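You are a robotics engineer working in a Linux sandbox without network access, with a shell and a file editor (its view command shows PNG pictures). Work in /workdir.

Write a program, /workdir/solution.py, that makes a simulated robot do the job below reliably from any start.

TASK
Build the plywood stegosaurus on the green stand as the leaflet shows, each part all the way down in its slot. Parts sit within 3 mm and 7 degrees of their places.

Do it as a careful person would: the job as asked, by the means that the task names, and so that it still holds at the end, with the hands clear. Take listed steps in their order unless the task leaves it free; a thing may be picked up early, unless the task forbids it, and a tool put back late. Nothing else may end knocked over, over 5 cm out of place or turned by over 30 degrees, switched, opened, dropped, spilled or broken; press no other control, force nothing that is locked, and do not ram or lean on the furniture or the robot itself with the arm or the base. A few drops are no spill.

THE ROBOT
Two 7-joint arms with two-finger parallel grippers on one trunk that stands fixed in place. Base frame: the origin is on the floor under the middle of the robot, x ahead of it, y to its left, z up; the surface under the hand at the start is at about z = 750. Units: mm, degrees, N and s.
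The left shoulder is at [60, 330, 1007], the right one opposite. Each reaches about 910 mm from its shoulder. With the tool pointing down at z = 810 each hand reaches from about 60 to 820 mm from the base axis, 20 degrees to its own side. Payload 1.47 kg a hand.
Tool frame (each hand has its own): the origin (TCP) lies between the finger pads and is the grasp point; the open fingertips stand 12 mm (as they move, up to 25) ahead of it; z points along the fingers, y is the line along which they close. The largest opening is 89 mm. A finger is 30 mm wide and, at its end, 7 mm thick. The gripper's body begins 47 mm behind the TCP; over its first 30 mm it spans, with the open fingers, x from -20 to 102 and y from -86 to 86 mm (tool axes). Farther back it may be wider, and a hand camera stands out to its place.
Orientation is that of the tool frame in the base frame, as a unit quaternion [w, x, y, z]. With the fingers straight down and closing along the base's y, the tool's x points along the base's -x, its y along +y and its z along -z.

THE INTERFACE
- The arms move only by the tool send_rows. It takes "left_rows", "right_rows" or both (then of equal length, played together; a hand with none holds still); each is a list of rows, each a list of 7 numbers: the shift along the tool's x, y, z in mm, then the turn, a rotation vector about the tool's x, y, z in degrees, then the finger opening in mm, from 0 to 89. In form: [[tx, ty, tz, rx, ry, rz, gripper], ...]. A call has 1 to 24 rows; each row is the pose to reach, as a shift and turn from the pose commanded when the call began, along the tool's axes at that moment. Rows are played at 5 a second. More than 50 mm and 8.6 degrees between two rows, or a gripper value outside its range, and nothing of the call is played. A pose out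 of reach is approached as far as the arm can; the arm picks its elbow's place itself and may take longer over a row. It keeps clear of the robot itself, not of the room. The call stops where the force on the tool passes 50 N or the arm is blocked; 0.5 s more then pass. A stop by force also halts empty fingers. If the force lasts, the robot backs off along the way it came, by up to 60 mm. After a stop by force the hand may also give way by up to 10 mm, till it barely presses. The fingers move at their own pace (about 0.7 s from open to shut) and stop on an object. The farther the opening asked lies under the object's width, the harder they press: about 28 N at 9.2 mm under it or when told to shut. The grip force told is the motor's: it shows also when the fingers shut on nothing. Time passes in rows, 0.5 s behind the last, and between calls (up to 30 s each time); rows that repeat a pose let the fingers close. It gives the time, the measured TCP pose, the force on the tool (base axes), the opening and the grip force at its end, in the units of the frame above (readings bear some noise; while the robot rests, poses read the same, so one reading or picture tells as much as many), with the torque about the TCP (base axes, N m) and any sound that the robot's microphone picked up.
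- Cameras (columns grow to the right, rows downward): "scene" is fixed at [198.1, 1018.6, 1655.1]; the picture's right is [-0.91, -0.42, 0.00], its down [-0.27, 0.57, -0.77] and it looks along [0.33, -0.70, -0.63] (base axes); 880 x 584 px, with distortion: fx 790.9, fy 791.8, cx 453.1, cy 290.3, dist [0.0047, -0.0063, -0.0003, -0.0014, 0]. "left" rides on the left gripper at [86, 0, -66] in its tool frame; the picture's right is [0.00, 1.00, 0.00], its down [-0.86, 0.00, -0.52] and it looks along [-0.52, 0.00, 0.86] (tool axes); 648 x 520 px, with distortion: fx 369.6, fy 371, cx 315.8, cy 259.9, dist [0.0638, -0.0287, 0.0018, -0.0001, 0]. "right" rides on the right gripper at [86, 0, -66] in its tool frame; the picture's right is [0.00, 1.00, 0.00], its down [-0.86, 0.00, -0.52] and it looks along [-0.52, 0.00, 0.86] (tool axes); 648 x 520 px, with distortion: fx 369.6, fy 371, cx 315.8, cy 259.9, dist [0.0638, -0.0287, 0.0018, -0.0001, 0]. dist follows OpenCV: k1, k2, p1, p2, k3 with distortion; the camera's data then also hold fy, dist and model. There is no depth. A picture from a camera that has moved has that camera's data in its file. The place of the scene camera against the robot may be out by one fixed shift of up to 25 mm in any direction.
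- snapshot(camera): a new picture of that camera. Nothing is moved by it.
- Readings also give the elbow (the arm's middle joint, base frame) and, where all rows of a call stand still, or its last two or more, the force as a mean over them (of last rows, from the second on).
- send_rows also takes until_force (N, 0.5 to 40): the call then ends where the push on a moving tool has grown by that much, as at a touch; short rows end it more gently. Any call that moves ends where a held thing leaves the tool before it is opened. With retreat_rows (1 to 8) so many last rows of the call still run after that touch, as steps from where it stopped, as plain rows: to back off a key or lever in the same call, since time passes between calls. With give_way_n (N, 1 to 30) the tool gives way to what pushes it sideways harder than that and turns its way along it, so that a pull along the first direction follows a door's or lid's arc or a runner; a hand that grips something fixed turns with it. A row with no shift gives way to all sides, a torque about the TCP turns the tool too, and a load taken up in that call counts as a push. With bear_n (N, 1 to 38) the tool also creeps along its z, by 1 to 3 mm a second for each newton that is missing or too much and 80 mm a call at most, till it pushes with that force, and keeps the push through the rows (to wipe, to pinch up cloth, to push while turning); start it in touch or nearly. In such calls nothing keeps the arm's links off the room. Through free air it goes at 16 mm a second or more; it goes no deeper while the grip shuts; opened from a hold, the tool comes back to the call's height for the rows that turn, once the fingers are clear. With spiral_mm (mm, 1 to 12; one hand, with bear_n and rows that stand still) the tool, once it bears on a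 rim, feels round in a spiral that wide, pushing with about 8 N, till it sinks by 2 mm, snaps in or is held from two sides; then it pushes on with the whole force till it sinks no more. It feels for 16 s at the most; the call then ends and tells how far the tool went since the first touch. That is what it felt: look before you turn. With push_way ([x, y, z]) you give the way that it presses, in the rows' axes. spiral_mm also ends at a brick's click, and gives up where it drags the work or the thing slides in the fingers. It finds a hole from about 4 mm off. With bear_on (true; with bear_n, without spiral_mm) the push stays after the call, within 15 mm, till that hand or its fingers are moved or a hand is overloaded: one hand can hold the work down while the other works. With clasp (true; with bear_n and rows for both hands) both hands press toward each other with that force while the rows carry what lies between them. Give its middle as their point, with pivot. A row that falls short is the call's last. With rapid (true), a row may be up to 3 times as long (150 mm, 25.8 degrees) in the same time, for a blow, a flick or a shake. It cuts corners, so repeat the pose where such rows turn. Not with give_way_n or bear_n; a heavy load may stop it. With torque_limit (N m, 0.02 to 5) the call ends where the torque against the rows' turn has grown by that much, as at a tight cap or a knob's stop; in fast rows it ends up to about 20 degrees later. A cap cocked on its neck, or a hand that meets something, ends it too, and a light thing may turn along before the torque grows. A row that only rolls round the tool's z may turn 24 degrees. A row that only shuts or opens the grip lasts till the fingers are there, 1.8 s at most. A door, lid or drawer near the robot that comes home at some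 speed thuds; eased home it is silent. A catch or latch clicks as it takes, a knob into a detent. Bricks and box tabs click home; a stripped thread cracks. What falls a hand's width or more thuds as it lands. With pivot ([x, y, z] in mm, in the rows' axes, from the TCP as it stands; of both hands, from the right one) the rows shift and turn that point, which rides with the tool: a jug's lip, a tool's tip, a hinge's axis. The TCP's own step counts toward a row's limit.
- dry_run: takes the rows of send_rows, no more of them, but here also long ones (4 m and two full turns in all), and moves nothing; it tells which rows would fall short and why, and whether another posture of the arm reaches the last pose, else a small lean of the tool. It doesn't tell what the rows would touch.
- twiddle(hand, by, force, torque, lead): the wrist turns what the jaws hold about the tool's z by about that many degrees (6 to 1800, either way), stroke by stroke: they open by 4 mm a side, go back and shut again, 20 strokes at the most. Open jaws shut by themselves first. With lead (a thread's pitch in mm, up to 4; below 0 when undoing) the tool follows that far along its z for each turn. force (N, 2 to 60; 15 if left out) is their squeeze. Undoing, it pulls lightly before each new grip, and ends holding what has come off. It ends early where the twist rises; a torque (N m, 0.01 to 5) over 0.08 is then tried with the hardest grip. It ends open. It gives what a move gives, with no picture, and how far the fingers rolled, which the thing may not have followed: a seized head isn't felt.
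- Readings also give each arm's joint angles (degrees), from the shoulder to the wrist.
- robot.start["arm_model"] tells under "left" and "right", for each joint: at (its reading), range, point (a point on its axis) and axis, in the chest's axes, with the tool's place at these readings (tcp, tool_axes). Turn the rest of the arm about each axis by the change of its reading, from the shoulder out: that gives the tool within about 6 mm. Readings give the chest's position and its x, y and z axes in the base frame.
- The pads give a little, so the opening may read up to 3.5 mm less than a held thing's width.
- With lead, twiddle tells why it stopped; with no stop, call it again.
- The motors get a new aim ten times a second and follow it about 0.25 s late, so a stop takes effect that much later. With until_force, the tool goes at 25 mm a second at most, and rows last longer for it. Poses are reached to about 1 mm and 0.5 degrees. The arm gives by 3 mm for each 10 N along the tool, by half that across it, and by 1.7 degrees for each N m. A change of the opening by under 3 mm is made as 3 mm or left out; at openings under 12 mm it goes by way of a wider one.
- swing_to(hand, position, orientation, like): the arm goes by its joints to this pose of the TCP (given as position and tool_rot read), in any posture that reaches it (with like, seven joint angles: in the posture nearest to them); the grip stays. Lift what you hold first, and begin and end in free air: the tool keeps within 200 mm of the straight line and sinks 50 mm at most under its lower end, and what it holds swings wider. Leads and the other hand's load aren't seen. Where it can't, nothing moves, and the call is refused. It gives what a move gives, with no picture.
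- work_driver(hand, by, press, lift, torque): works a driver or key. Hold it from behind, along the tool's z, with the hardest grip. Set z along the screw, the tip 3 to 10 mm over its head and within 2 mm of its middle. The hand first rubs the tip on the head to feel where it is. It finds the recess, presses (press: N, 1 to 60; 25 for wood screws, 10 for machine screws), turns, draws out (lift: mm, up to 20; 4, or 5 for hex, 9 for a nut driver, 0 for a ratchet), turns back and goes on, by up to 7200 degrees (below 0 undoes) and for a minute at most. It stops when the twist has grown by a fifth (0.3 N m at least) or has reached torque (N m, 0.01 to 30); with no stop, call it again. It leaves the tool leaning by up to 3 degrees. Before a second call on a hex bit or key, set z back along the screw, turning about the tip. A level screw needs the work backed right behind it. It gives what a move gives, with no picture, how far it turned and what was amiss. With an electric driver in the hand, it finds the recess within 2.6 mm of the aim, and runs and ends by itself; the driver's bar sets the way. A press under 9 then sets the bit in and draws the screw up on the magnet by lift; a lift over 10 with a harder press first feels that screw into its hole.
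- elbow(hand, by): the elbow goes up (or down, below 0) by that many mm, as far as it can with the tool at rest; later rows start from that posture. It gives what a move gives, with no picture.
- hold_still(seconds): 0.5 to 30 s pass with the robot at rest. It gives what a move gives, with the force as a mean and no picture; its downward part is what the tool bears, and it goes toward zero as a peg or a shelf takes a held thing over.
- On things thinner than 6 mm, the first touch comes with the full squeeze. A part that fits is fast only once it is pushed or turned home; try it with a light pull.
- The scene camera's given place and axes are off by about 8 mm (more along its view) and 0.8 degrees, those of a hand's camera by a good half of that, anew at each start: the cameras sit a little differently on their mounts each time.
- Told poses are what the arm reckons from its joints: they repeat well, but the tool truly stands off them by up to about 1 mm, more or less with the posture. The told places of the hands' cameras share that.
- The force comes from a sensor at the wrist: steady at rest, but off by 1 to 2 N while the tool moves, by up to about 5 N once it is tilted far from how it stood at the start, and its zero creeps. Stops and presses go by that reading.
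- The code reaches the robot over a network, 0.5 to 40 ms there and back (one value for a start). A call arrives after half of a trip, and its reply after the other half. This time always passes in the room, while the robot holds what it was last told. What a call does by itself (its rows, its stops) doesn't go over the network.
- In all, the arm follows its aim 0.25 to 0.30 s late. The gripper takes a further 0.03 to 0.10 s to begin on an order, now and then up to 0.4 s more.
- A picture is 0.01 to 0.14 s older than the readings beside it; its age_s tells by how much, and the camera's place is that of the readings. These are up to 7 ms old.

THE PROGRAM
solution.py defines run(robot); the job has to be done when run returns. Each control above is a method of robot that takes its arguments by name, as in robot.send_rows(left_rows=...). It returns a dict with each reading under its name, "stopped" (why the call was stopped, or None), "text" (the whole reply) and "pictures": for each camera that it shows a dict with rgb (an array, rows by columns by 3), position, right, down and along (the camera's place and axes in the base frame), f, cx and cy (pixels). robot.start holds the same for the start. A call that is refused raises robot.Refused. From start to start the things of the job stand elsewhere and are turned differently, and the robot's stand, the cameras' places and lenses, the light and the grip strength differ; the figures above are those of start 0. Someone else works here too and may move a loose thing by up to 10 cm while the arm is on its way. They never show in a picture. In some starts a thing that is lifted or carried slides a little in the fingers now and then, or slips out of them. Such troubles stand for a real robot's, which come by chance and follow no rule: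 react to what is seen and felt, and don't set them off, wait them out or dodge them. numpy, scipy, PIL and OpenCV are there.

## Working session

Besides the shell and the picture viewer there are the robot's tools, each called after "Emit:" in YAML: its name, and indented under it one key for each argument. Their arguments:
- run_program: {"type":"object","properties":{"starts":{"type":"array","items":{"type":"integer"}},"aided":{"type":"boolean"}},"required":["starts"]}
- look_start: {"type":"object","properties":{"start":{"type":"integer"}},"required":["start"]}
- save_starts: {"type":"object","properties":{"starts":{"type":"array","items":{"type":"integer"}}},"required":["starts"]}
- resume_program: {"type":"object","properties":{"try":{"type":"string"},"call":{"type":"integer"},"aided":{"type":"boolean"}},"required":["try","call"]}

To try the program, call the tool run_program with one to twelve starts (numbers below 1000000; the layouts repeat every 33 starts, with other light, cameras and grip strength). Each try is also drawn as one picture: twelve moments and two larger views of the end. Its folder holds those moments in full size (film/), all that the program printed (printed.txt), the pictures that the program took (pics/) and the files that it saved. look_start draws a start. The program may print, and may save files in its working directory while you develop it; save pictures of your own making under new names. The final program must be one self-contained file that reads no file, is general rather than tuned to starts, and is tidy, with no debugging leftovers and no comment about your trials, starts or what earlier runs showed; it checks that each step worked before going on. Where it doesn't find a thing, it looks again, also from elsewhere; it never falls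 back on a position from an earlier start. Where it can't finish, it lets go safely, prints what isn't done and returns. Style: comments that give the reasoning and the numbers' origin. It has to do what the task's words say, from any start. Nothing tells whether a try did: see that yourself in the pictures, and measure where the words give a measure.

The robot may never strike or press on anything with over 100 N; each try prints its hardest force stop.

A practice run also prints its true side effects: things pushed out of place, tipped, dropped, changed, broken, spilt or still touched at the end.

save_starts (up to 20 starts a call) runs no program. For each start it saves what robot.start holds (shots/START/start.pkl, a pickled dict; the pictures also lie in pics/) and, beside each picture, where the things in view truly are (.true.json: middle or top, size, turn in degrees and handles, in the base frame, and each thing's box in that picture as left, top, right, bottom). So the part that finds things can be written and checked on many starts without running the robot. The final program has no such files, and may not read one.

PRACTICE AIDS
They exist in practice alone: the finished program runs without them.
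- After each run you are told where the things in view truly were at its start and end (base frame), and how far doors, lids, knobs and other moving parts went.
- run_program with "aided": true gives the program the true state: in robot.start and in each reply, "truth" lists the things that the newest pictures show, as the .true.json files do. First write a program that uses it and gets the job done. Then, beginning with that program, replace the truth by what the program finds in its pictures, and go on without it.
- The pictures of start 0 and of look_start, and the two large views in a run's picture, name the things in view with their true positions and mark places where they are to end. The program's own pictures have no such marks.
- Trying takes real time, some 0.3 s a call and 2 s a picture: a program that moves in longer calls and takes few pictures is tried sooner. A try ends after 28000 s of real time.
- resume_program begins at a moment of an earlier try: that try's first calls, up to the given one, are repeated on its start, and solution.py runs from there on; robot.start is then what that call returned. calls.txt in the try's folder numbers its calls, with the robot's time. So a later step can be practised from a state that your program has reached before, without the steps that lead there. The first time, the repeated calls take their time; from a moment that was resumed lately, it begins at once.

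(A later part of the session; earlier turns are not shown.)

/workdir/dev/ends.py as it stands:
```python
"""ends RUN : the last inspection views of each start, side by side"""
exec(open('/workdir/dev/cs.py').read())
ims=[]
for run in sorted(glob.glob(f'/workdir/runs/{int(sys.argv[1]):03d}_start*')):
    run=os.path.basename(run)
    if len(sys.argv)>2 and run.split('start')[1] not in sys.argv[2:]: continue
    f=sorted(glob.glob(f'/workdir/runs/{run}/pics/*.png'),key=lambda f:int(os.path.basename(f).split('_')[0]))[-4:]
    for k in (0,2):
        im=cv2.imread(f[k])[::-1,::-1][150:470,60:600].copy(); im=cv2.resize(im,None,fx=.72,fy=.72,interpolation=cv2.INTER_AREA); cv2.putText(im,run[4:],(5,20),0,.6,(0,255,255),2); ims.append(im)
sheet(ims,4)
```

Emit:
run_program:
  starts: [990,991,992,993,994,995,996,997,998,999,1000,1001]

```text
start 990: the program ran to its end; ended at 1949 s after 1284 calls; force stops 0; side effects: none; picture: runs/035_start990/film.png
truly, at the start (base frame, mm): model stand middle [561.0, 109.0, 760.0], turned -54.0 degrees; hind leg frame middle [769.0, 478.0, 815.0], turned -3.0 degrees; foreleg frame middle [765.0, 398.0, 808.0], turned -3.0 degrees; short rib middle [579.0, 368.0, 787.0], turned -3.0 degrees; small back plate middle [588.0, -224.0, 779.0], turned -98.0 degrees; small back plate middle [627.0, -310.0, 779.0], turned -98.0 degrees; plain rib middle [678.0, 483.0, 790.0], turned -3.0 degrees; long rib middle [767.0, 438.0, 796.0], turned -3.0 degrees; large back plate middle [577.0, -304.0, 784.0], turned -98.0 degrees; large back plate middle [687.0, -238.0, 784.0], turned -98.0 degrees; plain rib middle [762.0, 358.0, 790.0], turned -3.0 degrees; short rib middle [675.0, 443.0, 787.0], turned -3.0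 degrees; small back plate middle [638.0, -231.0, 779.0], turned -98.0 degrees; small back plate middle [676.0, -317.0, 779.0], turned -98.0 degrees; wide bone ring middle [581.0, 408.0, 777.0], turned -3.0 degrees; wide bone ring middle [671.0, 363.0, 777.0], turned -3.0 degrees
truly, at the end (base frame, mm): model stand middle [436.0, 29.0, 760.0], turned -93.0 degrees; hind leg frame middle [441.0, 113.0, 817.0], turned -3.0 degrees; foreleg frame middle [432.0, -55.0, 810.0], turned -3.0 degrees; short rib middle [434.0, -27.0, 851.0], turned -6.0 degrees; small back plate middle [426.0, 86.0, 886.0], turned -93.0 degrees; small back plate middle [454.0, 83.0, 886.0], turned -95.0 degrees; plain rib middle [438.0, 57.0, 856.0], turned -3.0 degrees; long rib middle [437.0, 29.0, 853.0], turned 174.0 degrees; large back plate middle [423.0, 30.0, 894.0], turned -93.0 degrees; large back plate middle [451.0, 27.0, 894.0], turned -95.0 degrees; plain rib middle [435.0, 1.0, 853.0], turned -3.0 degrees; short rib middle [440.0, 85.0, 859.0], turned -5.0 degrees; small back plate middle [420.0, -26.0, 878.0], turned -93.0 degrees; small back plate middle [448.0, -28.0, 878.0], turned -94.0 degrees; wide bone ring middle [443.0, 144.0, 849.0], turned -4.0 degrees; wide bone ring middle [431.0, -85.0, 829.0], turned -3.0 degrees
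the long rib slipped out of the fingers; trying again
the spike fork slipped out of the fingers; trying again
The stegosaurus is built.

start 991: the program ran to its end; ended at 1670 s after 1135 calls; force stops 0; side effects: none; picture: runs/035_start991/film.png
truly, at the start (base frame, mm): model stand middle [502.0, 49.0, 760.0], turned 53.0 degrees; hind leg frame middle [740.0, 457.0, 815.0], turned -11.0 degrees; foreleg frame middle [725.0, 379.0, 808.0], turned -11.0 degrees; short rib middle [537.0, 374.0, 787.0], turned -11.0 degrees; small back plate middle [528.0, -250.0, 779.0], turned -87.0 degrees; small back plate middle [583.0, -327.0, 779.0], turned -87.0 degrees; plain rib middle [649.0, 474.0, 790.0], turned -11.0 degrees; long rib middle [732.0, 418.0, 796.0], turned -11.0 degrees; large back plate middle [533.0, -330.0, 784.0], turned -87.0 degrees; large back plate middle [628.0, -245.0, 784.0], turned -87.0 degrees; plain rib middle [717.0, 339.0, 790.0], turned -11.0 degrees; short rib middle [642.0, 435.0, 787.0], turned -11.0 degrees; small back plate middle [578.0, -247.0, 779.0], turned -87.0 degrees; small back plate middle [633.0, -325.0, 779.0], turned -87.0 degrees; wide bone ring middle [544.0, 413.0, 777.0], turned -11.0 degrees; wide bone ring middle [627.0, 356.0, 777.0], turned -11.0 degrees
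truly, at the end (base frame, mm): model stand middle [427.0, 22.0, 760.0], turned -89.0 degrees; hind leg frame middle [425.0, 105.0, 817.0], turned 1.0 degrees; foreleg frame middle [429.0, -63.0, 810.0], turned 1.0 degrees; short rib middle [428.0, -35.0, 851.0], turned 1.0 degrees; small back plate middle [412.0, 77.0, 886.0], turned -89.0 degrees; small back plate middle [440.0, 77.0, 886.0], turned -90.0 degrees; plain rib middle [426.0, 49.0, 856.0], turned 1.0 degrees; long rib middle [427.0, 21.0, 853.0], turned 3.0 degrees; large back plate middle [413.0, 21.0, 894.0], turned -87.0 degrees; large back plate middle [441.0, 22.0, 894.0], turned -90.0 degrees; plain rib middle [427.0, -6.0, 853.0], turned 1.0 degrees; short rib middle [426.0, 77.0, 859.0], turned 0.0 degrees; small back plate middle [414.0, -35.0, 878.0], turned -89.0 degrees; small back plate middle [442.0, -35.0, 878.0], turned -89.0 degrees; wide bone ring middle [425.0, 137.0, 849.0], turned 1.0 degrees; wide bone ring middle [429.0, -93.0, 829.0], turned 1.0 degrees
The stegosaurus is built.

start 992: the program ran to its end; ended at 1792 s after 1202 calls; force stops 0; side effects: none; picture: runs/035_start992/film.png
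truly, at the start (base frame, mm): model stand middle [485.0, 121.0, 760.0], turned 32.0 degrees; hind leg frame middle [675.0, 578.0, 815.0], turned -4.0 degrees; foreleg frame middle [669.0, 498.0, 808.0], turned -4.0 degrees; short rib middle [482.0, 472.0, 787.0], turned -4.0 degrees; small back plate middle [522.0, -150.0, 779.0], turned -68.0 degrees; small back plate middle [598.0, -206.0, 779.0], turned -68.0 degrees; plain rib middle [583.0, 585.0, 790.0], turned -4.0 degrees; long rib middle [672.0, 538.0, 796.0], turned -4.0 degrees; large back plate middle [551.0, -225.0, 784.0], turned -68.0 degrees; large back plate middle [615.0, -113.0, 784.0], turned -68.0 degrees; plain rib middle [666.0, 458.0, 790.0], turned -4.0 degrees; short rib middle [580.0, 545.0, 787.0], turned -4.0 degrees; small back plate middle [568.0, -132.0, 779.0], turned -68.0 degrees; small back plate middle [644.0, -188.0, 779.0], turned -68.0 degrees; wide bone ring middle [485.0, 512.0, 777.0], turned -4.0 degrees; wide bone ring middle [574.0, 465.0, 777.0], turned -4.0 degrees
truly, at the end (base frame, mm): model stand middle [422.0, 103.0, 760.0], turned -89.0 degrees; hind leg frame middle [421.0, 187.0, 817.0], turned 1.0 degrees; foreleg frame middle [423.0, 19.0, 810.0], turned 1.0 degrees; short rib middle [423.0, 47.0, 851.0], turned 1.0 degrees; small back plate middle [408.0, 159.0, 886.0], turned -89.0 degrees; small back plate middle [436.0, 159.0, 886.0], turned -91.0 degrees; plain rib middle [422.0, 130.0, 856.0], turned 1.0 degrees; long rib middle [422.0, 103.0, 853.0], turned -1.0 degrees; large back plate middle [408.0, 103.0, 894.0], turned -89.0 degrees; large back plate middle [436.0, 103.0, 894.0], turned -91.0 degrees; plain rib middle [422.0, 75.0,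 853.0], turned 1.0 degrees; short rib middle [421.0, 159.0, 859.0], turned 1.0 degrees; small back plate middle [409.0, 46.0, 878.0], turned -89.0 degrees; small back plate middle [437.0, 47.0, 878.0], turned -89.0 degrees; wide bone ring middle [421.0, 219.0, 849.0], turned 1.0 degrees; wide bone ring middle [424.0, -11.0, 829.0], turned 1.0 degrees
the spike fork slipped out of the fingers; trying again
the spike fork is no longer where it was; trying again
The stegosaurus is built.

start 993: the program ran to its end; ended at 1605 s after 1114 calls; force stops 0; side effects: none; picture: runs/035_start993/film.png
truly, at the start (base frame, mm): model stand middle [550.0, 85.0, 760.0], turned 14.0 degrees; hind leg frame middle [716.0, 489.0, 815.0], turned 3.0 degrees; foreleg frame middle [720.0, 409.0, 808.0], turned 3.0 degrees; short rib middle [538.0, 361.0, 787.0], turned 3.0 degrees; small back plate middle [646.0, -223.0, 779.0], turned -91.0 degrees; small back plate middle [694.0, -304.0, 779.0], turned -91.0 degrees; plain rib middle [624.0, 485.0, 790.0], turned 3.0 degrees; long rib middle [718.0, 449.0, 796.0], turned 3.0 degrees; large back plate middle [644.0, -303.0, 784.0], turned -91.0 degrees; large back plate middle [746.0, -225.0, 784.0], turned -91.0 degrees; plain rib middle [722.0, 369.0, 790.0], turned 3.0 degrees; short rib middle [626.0, 445.0, 787.0], turned 3.0 degrees; small back plate middle [696.0, -224.0, 779.0], turned -91.0 degrees; small back plate middle [744.0, -305.0, 779.0], turned -91.0 degrees; wide bone ring middle [536.0, 401.0, 777.0], turned 3.0 degrees; wide bone ring middle [630.0, 365.0, 777.0], turned 3.0 degrees
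truly, at the end (base frame, mm): model stand middle [449.0, 17.0, 760.0], turned -88.0 degrees; hind leg frame middle [446.0, 101.0, 817.0], turned 2.0 degrees; foreleg frame middle [452.0, -67.0, 810.0], turned 2.0 degrees; short rib middle [451.0, -39.0, 851.0], turned 1.0 degrees; small back plate middle [433.0, 72.0, 886.0], turned -88.0 degrees; small back plate middle [461.0, 73.0, 886.0], turned -88.0 degrees; plain rib middle [448.0, 45.0, 856.0], turned 2.0 degrees; long rib middle [449.0, 17.0, 853.0], turned 2.0 degrees; large back plate middle [435.0, 17.0, 894.0], turned -87.0 degrees; large back plate middle [463.0, 18.0, 894.0], turned -89.0 degrees; plain rib middle [450.0, -11.0, 853.0], turned 2.0 degrees; short rib middle [447.0, 73.0, 859.0], turned 2.0 degrees; small back plate middle [436.0, -39.0, 878.0], turned -89.0 degrees; small back plate middle [465.0, -39.0, 878.0], turned -88.0 degrees; wide bone ring middle [445.0, 133.0, 849.0], turned 2.0 degrees; wide bone ring middle [453.0, -97.0, 829.0], turned 2.0 degrees
The stegosaurus is built.

start 994: the program ran to its end; ended at 1763 s after 1211 calls; force stops 0; side effects: none; picture: runs/035_start994/film.png
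truly, at the start (base frame, mm): model stand middle [610.0, 17.0, 760.0], turned -99.0 degrees; hind leg frame middle [744.0, 476.0, 815.0], turned 1.0 degrees; foreleg frame middle [746.0, 396.0, 808.0], turned 1.0 degrees; short rib middle [562.0, 353.0, 787.0], turned 1.0 degrees; small back plate middle [589.0, -240.0, 779.0], turned -76.0 degrees; small back plate middle [657.0, -305.0, 779.0], turned -76.0 degrees; plain rib middle [652.0, 474.0, 790.0], turned 1.0 degrees; long rib middle [745.0, 436.0, 796.0], turned 1.0 degrees; large back plate middle [609.0, -318.0, 784.0], turned -76.0 degrees; large back plate middle [686.0, -215.0, 784.0], turned -76.0 degrees; plain rib middle [746.0, 356.0, 790.0], turned 1.0 degrees; short rib middle [653.0, 434.0, 787.0], turned 1.0 degrees; small back plate middle [637.0, -228.0, 779.0], turned -76.0 degrees; small back plate middle [706.0, -293.0, 779.0], turned -76.0 degrees; wide bone ring middle [562.0, 393.0, 777.0], turned 1.0 degrees; wide bone ring middle [654.0, 355.0, 777.0], turned 1.0 degrees
truly, at the end (base frame, mm): model stand middle [445.0, 36.0, 760.0], turned -90.0 degrees; hind leg frame middle [445.0, 120.0, 817.0], turned 0.0 degrees; foreleg frame middle [445.0, -48.0, 810.0], turned 0.0 degrees; short rib middle [445.0, -20.0, 851.0], turned -3.0 degrees; small back plate middle [431.0, 93.0, 886.0], turned -90.0 degrees; small back plate middle [459.0, 92.0, 886.0], turned -90.0 degrees; plain rib middle [445.0, 64.0, 856.0], turned 0.0 degrees; long rib middle [445.0, 36.0, 853.0], turned 0.0 degrees; large back plate middle [431.0, 37.0, 894.0], turned -90.0 degrees; large back plate middle [459.0, 36.0, 894.0], turned -90.0 degrees; plain rib middle [445.0, 8.0, 853.0], turned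 0.0 degrees; short rib middle [445.0, 92.0, 859.0], turned 0.0 degrees; small back plate middle [431.0, -19.0, 878.0], turned -90.0 degrees; small back plate middle [459.0, -20.0, 878.0], turned -94.0 degrees; wide bone ring middle [445.0, 152.0, 849.0], turned 0.0 degrees; wide bone ring middle [445.0, -78.0, 829.0], turned 0.0 degrees
the foreleg slipped out of the fingers; trying again
the spike fork slipped out of the fingers; trying again
The stegosaurus is built.

start 995: the program ran to its end; ended at 1982 s after 1289 calls; force stops 0; side effects: none; picture: runs/035_start995/film.png
truly, at the start (base frame, mm): model stand middle [626.0, 183.0, 760.0], turned 91.0 degrees; hind leg frame middle [744.0, 584.0, 815.0], turned 3.0 degrees; foreleg frame middle [747.0, 504.0, 808.0], turned 3.0 degrees; short rib middle [565.0, 456.0, 787.0], turned 3.0 degrees; small back plate middle [621.0, -131.0, 779.0], turned -81.0 degrees; small back plate middle [683.0, -202.0, 779.0], turned -81.0 degrees; plain rib middle [652.0, 580.0, 790.0], turned 3.0 degrees; long rib middle [745.0, 544.0, 796.0], turned 3.0 degrees; large back plate middle [633.0, -210.0, 784.0], turned -81.0 degrees; large back plate middle [720.0, -115.0, 784.0], turned -81.0 degrees; plain rib middle [749.0, 464.0, 790.0], turned 3.0 degrees; short rib middle [654.0, 540.0, 787.0], turned 3.0 degrees; small back plate middle [670.0, -123.0, 779.0], turned -81.0 degrees; small back plate middle [732.0, -194.0, 779.0], turned -81.0 degrees; wide bone ring middle [563.0, 496.0, 777.0], turned 3.0 degrees; wide bone ring middle [657.0, 460.0, 777.0], turned 3.0 degrees
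truly, at the end (base frame, mm): model stand middle [437.0, 42.0, 760.0], turned -91.0 degrees; hind leg frame middle [439.0, 126.0, 817.0], turned -1.0 degrees; foreleg frame middle [435.0, -42.0, 810.0], turned 179.0 degrees; short rib middle [436.0, -14.0, 851.0], turned -1.0 degrees; small back plate middle [425.0, 98.0, 886.0], turned -90.0 degrees; small back plate middle [453.0, 98.0, 886.0], turned -91.0 degrees; plain rib middle [438.0, 70.0, 856.0], turned -2.0 degrees; long rib middle [437.0, 42.0, 853.0], turned -4.0 degrees; large back plate middle [423.0, 43.0, 894.0], turned -94.0 degrees; large back plate middle [451.0, 41.0, 894.0], turned -91.0 degrees; plain rib middle [437.0, 14.0, 853.0], turned -1.0 degrees; short rib middle [439.0, 98.0, 859.0], turned 0.0 degrees; small back plate middle [422.0, -14.0, 878.0], turned -91.0 degrees; small back plate middle [450.0, -15.0, 878.0], turned -92.0 degrees; wide bone ring middle [440.0, 158.0, 849.0], turned -2.0 degrees; wide bone ring middle [434.0, -72.0, 829.0], turned -2.0 degrees
the foreleg slipped out of the fingers; trying again
the narrow ring slipped out of the fingers; trying again
The stegosaurus is built.

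start 996: the program ran to its end; ended at 1767 s after 1196 calls; force stops 0; side effects: none; picture: runs/035_start996/film.png
truly, at the start (base frame, mm): model stand middle [537.0, 118.0, 760.0], turned -39.0 degrees; hind leg frame middle [759.0, 467.0, 815.0], turned -7.0 degrees; foreleg frame middle [749.0, 387.0, 808.0], turned -7.0 degrees; short rib middle [561.0, 370.0, 787.0], turned -7.0 degrees; small back plate middle [597.0, -224.0, 779.0], turned -88.0 degrees; small back plate middle [649.0, -303.0, 779.0], turned -88.0 degrees; plain rib middle [667.0, 478.0, 790.0], turned -7.0 degrees; long rib middle [754.0, 427.0, 796.0], turned -7.0 degrees; large back plate middle [599.0, -304.0, 784.0], turned -88.0 degrees; large back plate middle [697.0, -221.0, 784.0], turned -88.0 degrees; plain rib middle [744.0, 347.0, 790.0], turned -7.0 degrees; short rib middle [662.0, 438.0, 787.0], turned -7.0 degrees; small back plate middle [647.0, -223.0, 779.0], turned -88.0 degrees; small back plate middle [699.0, -301.0, 779.0], turned -88.0 degrees; wide bone ring middle [566.0, 410.0, 777.0], turned -7.0 degrees; wide bone ring middle [652.0, 359.0, 777.0], turned -7.0 degrees
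truly, at the end (base frame, mm): model stand middle [452.0, 28.0, 760.0], turned -90.0 degrees; hind leg frame middle [452.0, 112.0, 817.0], turned 0.0 degrees; foreleg frame middle [452.0, -56.0, 810.0], turned 180.0 degrees; short rib middle [452.0, -28.0, 851.0], turned 0.0 degrees; small back plate middle [439.0, 84.0, 886.0], turned -89.0 degrees; small back plate middle [467.0, 84.0, 886.0], turned -91.0 degrees; plain rib middle [452.0, 56.0, 856.0], turned 0.0 degrees; long rib middle [452.0, 28.0, 853.0], turned 0.0 degrees; large back plate middle [438.0, 28.0, 894.0], turned -90.0 degrees; large back plate middle [466.0, 28.0, 894.0], turned -90.0 degrees; plain rib middle [452.0, 0.0, 853.0], turned 0.0 degrees; short rib middle [452.0, 84.0, 859.0], turned 0.0 degrees; small back plate middle [438.0, -28.0, 878.0], turned -90.0 degrees; small back plate middle [466.0, -28.0, 878.0], turned -91.0 degrees; wide bone ring middle [452.0, 144.0, 849.0], turned 0.0 degrees; wide bone ring middle [452.0, -86.0, 829.0], turned 0.0 degrees
the foreleg slipped out of the fingers; trying again
the skull is no longer where it was; trying again
The stegosaurus is built.

start 997: the program ran to its end; ended at 1702 s after 1159 calls; force stops 0; side effects: none; picture: runs/035_start997/film.png
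truly, at the start (base frame, mm): model stand middle [501.0, 81.0, 760.0], turned -60.0 degrees; hind leg frame middle [698.0, 488.0, 815.0], turned 5.0 degrees; foreleg frame middle [704.0, 409.0, 808.0], turned 5.0 degrees; short rib middle [524.0, 354.0, 787.0], turned 5.0 degrees; small back plate middle [572.0, -203.0, 779.0], turned -80.0 degrees; small back plate middle [635.0, -273.0, 779.0], turned -80.0 degrees; plain rib middle [606.0, 481.0, 790.0], turned 5.0 degrees; long rib middle [701.0, 449.0, 796.0], turned 5.0 degrees; large back plate middle [586.0, -282.0, 784.0], turned -80.0 degrees; large back plate middle [671.0, -186.0, 784.0], turned -80.0 degrees; plain rib middle [708.0, 369.0, 790.0], turned 5.0 degrees; short rib middle [609.0, 441.0, 787.0], turned 5.0 degrees; small back plate middle [622.0, -194.0, 779.0], turned -80.0 degrees; small back plate middle [685.0, -264.0, 779.0], turned -80.0 degrees; wide bone ring middle [521.0, 394.0, 777.0], turned 5.0 degrees; wide bone ring middle [616.0, 361.0, 777.0], turned 5.0 degrees
truly, at the end (base frame, mm): model stand middle [414.0, 59.0, 760.0], turned -91.0 degrees; hind leg frame middle [415.0, 143.0, 817.0], turned -1.0 degrees; foreleg frame middle [413.0, -25.0, 810.0], turned -1.0 degrees; short rib middle [413.0, 3.0, 851.0], turned -2.0 degrees; small back plate middle [401.0, 115.0, 886.0], turned -91.0 degrees; small back plate middle [429.0, 115.0, 886.0], turned -91.0 degrees; plain rib middle [414.0, 87.0, 856.0], turned 0.0 degrees; long rib middle [414.0, 59.0, 853.0], turned -1.0 degrees; large back plate middle [400.0, 59.0, 894.0], turned -91.0 degrees; large back plate middle [428.0, 58.0, 894.0], turned -91.0 degrees; plain rib middle [414.0, 31.0, 853.0], turned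 -1.0 degrees; short rib middle [415.0, 115.0, 859.0], turned -1.0 degrees; small back plate middle [399.0, 4.0, 878.0], turned -92.0 degrees; small back plate middle [427.0, 2.0, 878.0], turned -92.0 degrees; wide bone ring middle [415.0, 175.0, 849.0], turned -1.0 degrees; wide bone ring middle [413.0, -55.0, 829.0], turned -1.0 degrees
the small plate slipped out of the fingers; trying again
the small plate slipped out of the fingers; trying again
The stegosaurus is built.

start 998: the program ran to its end; ended at 1497 s after 1057 calls; force stops 0; side effects: none; picture: runs/035_start998/film.png
truly, at the start (base frame, mm): model stand middle [532.0, 19.0, 760.0], turned -105.0 degrees; hind leg frame middle [703.0, 485.0, 815.0], turned 5.0 degrees; foreleg frame middle [710.0, 405.0, 808.0], turned 5.0 degrees; short rib middle [531.0, 348.0, 787.0], turned 5.0 degrees; small back plate middle [587.0, -258.0, 779.0], turned -86.0 degrees; small back plate middle [642.0, -334.0, 779.0], turned -86.0 degrees; plain rib middle [611.0, 476.0, 790.0], turned 5.0 degrees; long rib middle [706.0, 445.0, 796.0], turned 5.0 degrees; large back plate middle [592.0, -337.0, 784.0], turned -86.0 degrees; large back plate middle [686.0, -250.0, 784.0], turned -86.0 degrees; plain rib middle [714.0, 365.0, 790.0], turned 5.0 degrees; short rib middle [615.0, 436.0, 787.0], turned 5.0 degrees; small back plate middle [637.0, -254.0, 779.0], turned -86.0 degrees; small back plate middle [692.0, -330.0, 779.0], turned -86.0 degrees; wide bone ring middle [527.0, 388.0, 777.0], turned 5.0 degrees; wide bone ring middle [622.0, 357.0, 777.0], turned 5.0 degrees
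truly, at the end (base frame, mm): model stand middle [435.0, 37.0, 760.0], turned -88.0 degrees; hind leg frame middle [432.0, 121.0, 817.0], turned 2.0 degrees; foreleg frame middle [438.0, -47.0, 810.0], turned 2.0 degrees; short rib middle [437.0, -18.0, 851.0], turned 2.0 degrees; small back plate middle [419.0, 94.0, 886.0], turned -91.0 degrees; small back plate middle [447.0, 93.0, 886.0], turned -88.0 degrees; plain rib middle [434.0, 65.0, 856.0], turned 2.0 degrees; long rib middle [435.0, 38.0, 853.0], turned 0.0 degrees; large back plate middle [421.0, 38.0, 894.0], turned -88.0 degrees; large back plate middle [449.0, 38.0, 894.0], turned -89.0 degrees; plain rib middle [436.0, 9.0, 853.0], turned 2.0 degrees; short rib middle [433.0, 94.0, 859.0], turned -1.0 degrees; small back plate middle [423.0, -19.0, 878.0], turned -87.0 degrees; small back plate middle [451.0, -18.0, 878.0], turned -89.0 degrees; wide bone ring middle [431.0, 154.0, 849.0], turned 2.0 degrees; wide bone ring middle [439.0, -77.0, 829.0], turned 2.0 degrees
The stegosaurus is built.

start 999: the program ran to its end; ended at 1692 s after 1138 calls; force stops 0; side effects: none; picture: runs/035_start999/film.png
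truly, at the start (base frame, mm): model stand middle [510.0, 80.0, 760.0], turned 109.0 degrees; hind leg frame middle [698.0, 542.0, 815.0], turned 6.0 degrees; foreleg frame middle [707.0, 463.0, 808.0], turned 6.0 degrees; short rib middle [528.0, 404.0, 787.0], turned 6.0 degrees; small back plate middle [519.0, -172.0, 779.0], turned -107.0 degrees; small back plate middle [545.0, -263.0, 779.0], turned -107.0 degrees; plain rib middle [607.0, 533.0, 790.0], turned 6.0 degrees; long rib middle [703.0, 503.0, 796.0], turned 6.0 degrees; large back plate middle [497.0, -249.0, 784.0], turned -107.0 degrees; large back plate middle [615.0, -201.0, 784.0], turned -107.0 degrees; plain rib middle [711.0, 423.0, 790.0], turned 6.0 degrees; short rib middle [611.0, 493.0, 787.0], turned 6.0 degrees; small back plate middle [567.0, -186.0, 779.0], turned -107.0 degrees; small back plate middle [592.0, -277.0, 779.0], turned -107.0 degrees; wide bone ring middle [524.0, 444.0, 777.0], turned 6.0 degrees; wide bone ring middle [619.0, 413.0, 777.0], turned 6.0 degrees
truly, at the end (base frame, mm): model stand middle [456.0, 104.0, 760.0], turned -92.0 degrees; hind leg frame middle [459.0, 188.0, 817.0], turned -2.0 degrees; foreleg frame middle [454.0, 20.0, 810.0], turned -2.0 degrees; short rib middle [455.0, 48.0, 851.0], turned -4.0 degrees; small back plate middle [445.0, 160.0, 886.0], turned -91.0 degrees; small back plate middle [473.0, 159.0, 886.0], turned -93.0 degrees; plain rib middle [458.0, 132.0, 856.0], turned -2.0 degrees; long rib middle [457.0, 104.0, 853.0], turned -2.0 degrees; large back plate middle [442.0, 104.0, 894.0], turned -92.0 degrees; large back plate middle [471.0, 103.0, 894.0], turned -92.0 degrees; plain rib middle [456.0, 76.0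, 853.0], turned -2.0 degrees; short rib middle [459.0, 160.0, 859.0], turned -1.0 degrees; small back plate middle [441.0, 49.0, 878.0], turned -92.0 degrees; small back plate middle [469.0, 47.0, 878.0], turned -94.0 degrees; wide bone ring middle [461.0, 219.0, 849.0], turned -2.0 degrees; wide bone ring middle [453.0, -10.0, 829.0], turned -2.0 degrees
the large plate slipped out of the fingers; trying again
The stegosaurus is built.

start 1000: the program ran to its end; ended at 1659 s after 1142 calls; force stops 0; side effects: none; picture: runs/035_start1000/film.png
truly, at the start (base frame, mm): model stand middle [546.0, -4.0, 760.0], turned 15.0 degrees; hind leg frame middle [715.0, 466.0, 815.0], turned -1.0 degrees; foreleg frame middle [714.0, 386.0, 808.0], turned -1.0 degrees; short rib middle [529.0, 349.0, 787.0], turned -1.0 degrees; small back plate middle [637.0, -180.0, 779.0], turned -89.0 degrees; small back plate middle [688.0, -259.0, 779.0], turned -89.0 degrees; plain rib middle [623.0, 467.0, 790.0], turned -1.0 degrees; long rib middle [715.0, 426.0, 796.0], turned -1.0 degrees; large back plate middle [638.0, -260.0, 784.0], turned -89.0 degrees; large back plate middle [737.0, -178.0, 784.0], turned -89.0 degrees; plain rib middle [713.0, 346.0, 790.0], turned -1.0 degrees; short rib middle [623.0, 427.0, 787.0], turned -1.0 degrees; small back plate middle [687.0, -179.0, 779.0], turned -89.0 degrees; small back plate middle [738.0, -258.0, 779.0], turned -89.0 degrees; wide bone ring middle [530.0, 389.0, 777.0], turned -1.0 degrees; wide bone ring middle [621.0, 347.0, 777.0], turned -1.0 degrees
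truly, at the end (base frame, mm): model stand middle [440.0, 32.0, 760.0], turned -87.0 degrees; hind leg frame middle [436.0, 116.0, 817.0], turned 3.0 degrees; foreleg frame middle [444.0, -52.0, 810.0], turned 3.0 degrees; short rib middle [443.0, -24.0, 851.0], turned 5.0 degrees; small back plate middle [423.0, 87.0, 886.0], turned -87.0 degrees; small back plate middle [451.0, 88.0, 886.0], turned -87.0 degrees; plain rib middle [439.0, 60.0, 856.0], turned 3.0 degrees; long rib middle [440.0, 32.0, 853.0], turned 2.0 degrees; large back plate middle [426.0, 31.0, 894.0], turned -88.0 degrees; large back plate middle [454.0, 32.0, 894.0], turned -87.0 degrees; plain rib middle [441.0, 4.0, 853.0], turned 3.0 degrees; short rib middle [438.0, 88.0, 859.0], turned 3.0 degrees; small back plate middle [429.0, -26.0, 878.0], turned -87.0 degrees; small back plate middle [457.0, -23.0, 878.0], turned -85.0 degrees; wide bone ring middle [435.0, 148.0, 849.0], turned 3.0 degrees; wide bone ring middle [446.0, -82.0, 829.0], turned 3.0 degrees
the long rib has slid too far in the fingers; trying again
the long rib can't be handed over as it is held; trying again
The stegosaurus is built.

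start 1001: the program ran to its end; ended at 1625 s after 1086 calls; force stops 0; side effects: none; picture: runs/035_start1001/film.png
truly, at the start (base frame, mm): model stand middle [580.0, 79.0, 760.0], turned 76.0 degrees; hind leg frame middle [788.0, 515.0, 815.0], turned -9.0 degrees; foreleg frame middle [776.0, 436.0, 808.0], turned -9.0 degrees; short rib middle [588.0, 424.0, 787.0], turned -9.0 degrees; small back plate middle [684.0, -199.0, 779.0], turned -97.0 degrees; small back plate middle [724.0, -284.0, 779.0], turned -97.0 degrees; plain rib middle [697.0, 529.0, 790.0], turned -9.0 degrees; long rib middle [782.0, 476.0, 796.0], turned -9.0 degrees; large back plate middle [674.0, -278.0, 784.0], turned -97.0 degrees; large back plate middle [783.0, -210.0, 784.0], turned -97.0 degrees; plain rib middle [770.0, 397.0, 790.0], turned -9.0 degrees; short rib middle [691.0, 490.0, 787.0], turned -9.0 degrees; small back plate middle [733.0, -205.0, 779.0], turned -97.0 degrees; small back plate middle [774.0, -290.0, 779.0], turned -97.0 degrees; wide bone ring middle [594.0, 464.0, 777.0], turned -9.0 degrees; wide bone ring middle [679.0, 410.0, 777.0], turned -9.0 degrees
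truly, at the end (base frame, mm): model stand middle [439.0, 21.0, 760.0], turned -90.0 degrees; hind leg frame middle [439.0, 105.0, 817.0], turned 0.0 degrees; foreleg frame middle [440.0, -63.0, 810.0], turned 0.0 degrees; short rib middle [440.0, -35.0, 851.0], turned 0.0 degrees; small back plate middle [426.0, 78.0, 886.0], turned -88.0 degrees; small back plate middle [454.0, 77.0, 886.0], turned -92.0 degrees; plain rib middle [439.0, 49.0, 856.0], turned 0.0 degrees; long rib middle [440.0, 21.0, 853.0], turned -3.0 degrees; large back plate middle [426.0, 22.0, 894.0], turned -90.0 degrees; large back plate middle [454.0, 21.0, 894.0], turned -92.0 degrees; plain rib middle [440.0, -7.0, 853.0], turned 0.0 degrees; short rib middle [439.0, 77.0, 859.0], turned -1.0 degrees; small back plate middle [426.0, -35.0, 878.0], turned -91.0 degrees; small back plate middle [454.0, -35.0, 878.0], turned -89.0 degrees; wide bone ring middle [439.0, 137.0, 849.0], turned 0.0 degrees; wide bone ring middle [440.0, -93.0, 829.0], turned 0.0 degrees
The stegosaurus is built.
```

```bash
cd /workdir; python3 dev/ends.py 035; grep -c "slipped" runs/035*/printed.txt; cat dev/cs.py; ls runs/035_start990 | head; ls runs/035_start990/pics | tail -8
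```

```text
runs/035_start1000/printed.txt:0
runs/035_start1001/printed.txt:0
runs/035_start990/printed.txt:2
runs/035_start991/printed.txt:0
runs/035_start992/printed.txt:1
runs/035_start993/printed.txt:0
runs/035_start994/printed.txt:2
runs/035_start995/printed.txt:2
runs/035_start996/printed.txt:1
runs/035_start997/printed.txt:2
runs/035_start998/printed.txt:0
runs/035_start999/printed.txt:1
"""exec: C=cases(run); b,views,args=load(run,case)"""
exec(open('/workdir/dev/lib.py').read())
import functools as _ft
@_ft.cache
def record(run):
    start,log=pickle.load(open(f'/workdir/runs/{run}/rec.pkl','rb'))
    pics=sorted(f for f in glob.glob(f'/workdir/runs/{run}/pics/*.png') if not os.path.basename(f).startswith('000')); pics.sort(key=lambda f:int(os.path.basename(f).split('_')[0]))
    ns=[i+1 for i,l in enumerate(log) if l[0]=='snapshot']; pics=pics[len(pics)-len(ns):]
    return start,log,dict(zip(ns,pics))
@_ft.cache
def cases(run): return pickle.load(open(f'/workdir/runs/{run}/cases.pkl','rb'))
def pick_case(run,who,n): return [c for c in cases(run) if c['who']==who and c['n']==n][0]
def picture(run,n):
    start,log,pics=record(run); (p,)=log[n-1][2]['pictures'].values(); return dict(p,rgb=cv2.imread(pics[n])[:,:,::-1].copy())
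def load(run,c):
    start,log,pics=record(run)
    class R: pass
    r=R(); r.start=start; b=Bench(r); views=[]
    if c['leaflet']: b.leaflet=Body('leaflet',leaflet_slabs(c['leaflet'][1]),local=c['leaflet'][0])
    def B(i):
        if i is None: return None
        return {'stand':lambda:b.stand,'leaflet':lambda:b.leaflet,'rack':lambda:b.racks[i[1]],'part':lambda:b.parts[i[1]],'tool':lambda:b.arms[i[1]].tool,'mount':lambda:b.arms[i[1]].mount,'view':lambda:views[i[1]].tool}[i[0]]()
    for n,(pose,j,gap,held,mount) in c['arms'].items():
        a=b.arms[n]; a.pose=pose; a.tool.local=pose; a.joints=j; a.gap=gap; a.held=B(held); a.mount.local=mount.copy()
    for (side,n,gap,opose,ogap),told,tool in c['views']:
        a=b.arms[side]; v=View(picture(run,n),told,a.mount); v.tool.local=tool.copy(); v.n=n; v.side=side
        keep=a.gap,a.other.gap; a.gap,a.other.gap=gap,ogap
        v.hands=[a.shape(v.tool,own=True),a.other.shape(Body('tool',local=opose))]; a.gap,a.other.gap=keep; views.append(v)
    for i,(p,local) in c['bodies'].items(): B(i).parent=B(p) if p is None or p[0]!='other' else None; B(i).local=local.copy()
    b.found=[B(i) for i in c['found']]
    A=dict(c['args'])
    for k in('bodies','scene'):
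        if k in A: A[k]=[B(i) for i in A[k]]
    if 'free' in A: A['free']={B(i):l for i,l in A['free'].items()}
    if 'part' in A: A['part']=B(A['part'])
    return b,views,A
def refit(views,A): return Fit(views,A['bodies'],A['scene'],A['free'],*A['a'],**dict(A['k']))
def zoom(e,part,label='',size=600,least=50):
    px=e.view.project(carry(part.pose,part.corners)) if part is not None else np.array([[0,0],[648,520]])
    c=(px.min(0)+px.max(0))/2; h=min(max(np.ptp(px,axis=0).max()/2+25,least),324); c=np.clip(c,min(h,260),[648-min(h,324),520-min(h,260)])
    im=overlay(e,scale=size/2/h,crop=(max(c[0]-h,0),c[0]+h,max(c[1]-h,0),c[1]+h)); cv2.putText(im,label,(5,20),0,.55,(0,255,255),2); return im
def view_at(run,b,n):
    start,log,pics=record(run); side=log[n-1][1]['camera']; rep=log[n-2][2]
    for a in b.arms.values(): a.held=None; a.read(rep)
    a=b.arms[side]; v=View(picture(run,n),a.pose,a.mount); v.n=n; v.side=side
    v.hands=[a.shape(v.tool,own=True),a.other.shape(Body('tool',local=a.other.pose))]; return v
def evpic(v,slab,scene):
    ev=Evidence(v,slab,scene); up=lambda a:cv2.resize(np.clip(a,0,1).astype(np.float32),None,fx=2,fy=2,interpolation=0)[...,None]
    return (v.rgb*(1-up(ev.scores.max(0)))+up(ev.scores[0])*(255,0,255)+up(ev.scores[1])*(0,255,255)).clip(0,255).astype(np.uint8)[::-1,::-1,::-1].copy(),ev
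def P(T): return np.r_[T[:3,3],to_step(turn(z=-heading(T))@T)[3:5],heading(T)]
def steps_of(b):
    return assign(b)
def shots(run,ns,cols=3,scale=1.0,out='a',crop=None):
    ims=[]
    for n in ns:
        im=picture(run,n)['rgb'][::-1,::-1,::-1].copy()
        if crop: im=im[crop[2]:crop[3],crop[0]:crop[1]]
        im=cv2.resize(im,None,fx=scale,fy=scale,interpolation=cv2.INTER_CUBIC if scale>1 else cv2.INTER_AREA); cv2.putText(im,str(n),(5,20),0,.6,(0,255,255),2); ims.append(im)
    sheet(ims,cols,out)
def calls(run,a,b):
    start,log,pics=record(run)
    for n in range(a,b+1):
        nm,kw,out=log[n-1]
        if isinstance(out,str): print(n,nm,'REFUSED',out[:80]); continue
        if nm=='snapshot': print(n,'snap',kw['camera']); continue
        if nm=='hold_still': continue
        s=kw.get('hand') or ('left' if 'left_rows' in kw else 'right')
        print(n,nm[:5],s[0],len(kw.get(s+'_rows',[])),kw.get('until_force',''),out[s+'_position'],out[s+'_finger_gap'],out[s+'_contact_force'],'STOP '+out['stopped'][8:50] if out.get('stopped') else '')
calls.txt
film
film.png
pics
printed.txt
solution.py
990_right.json
990_right.png
993_right.json
993_right.png
997_right.json
997_right.png
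999_left.json
999_left.png
```

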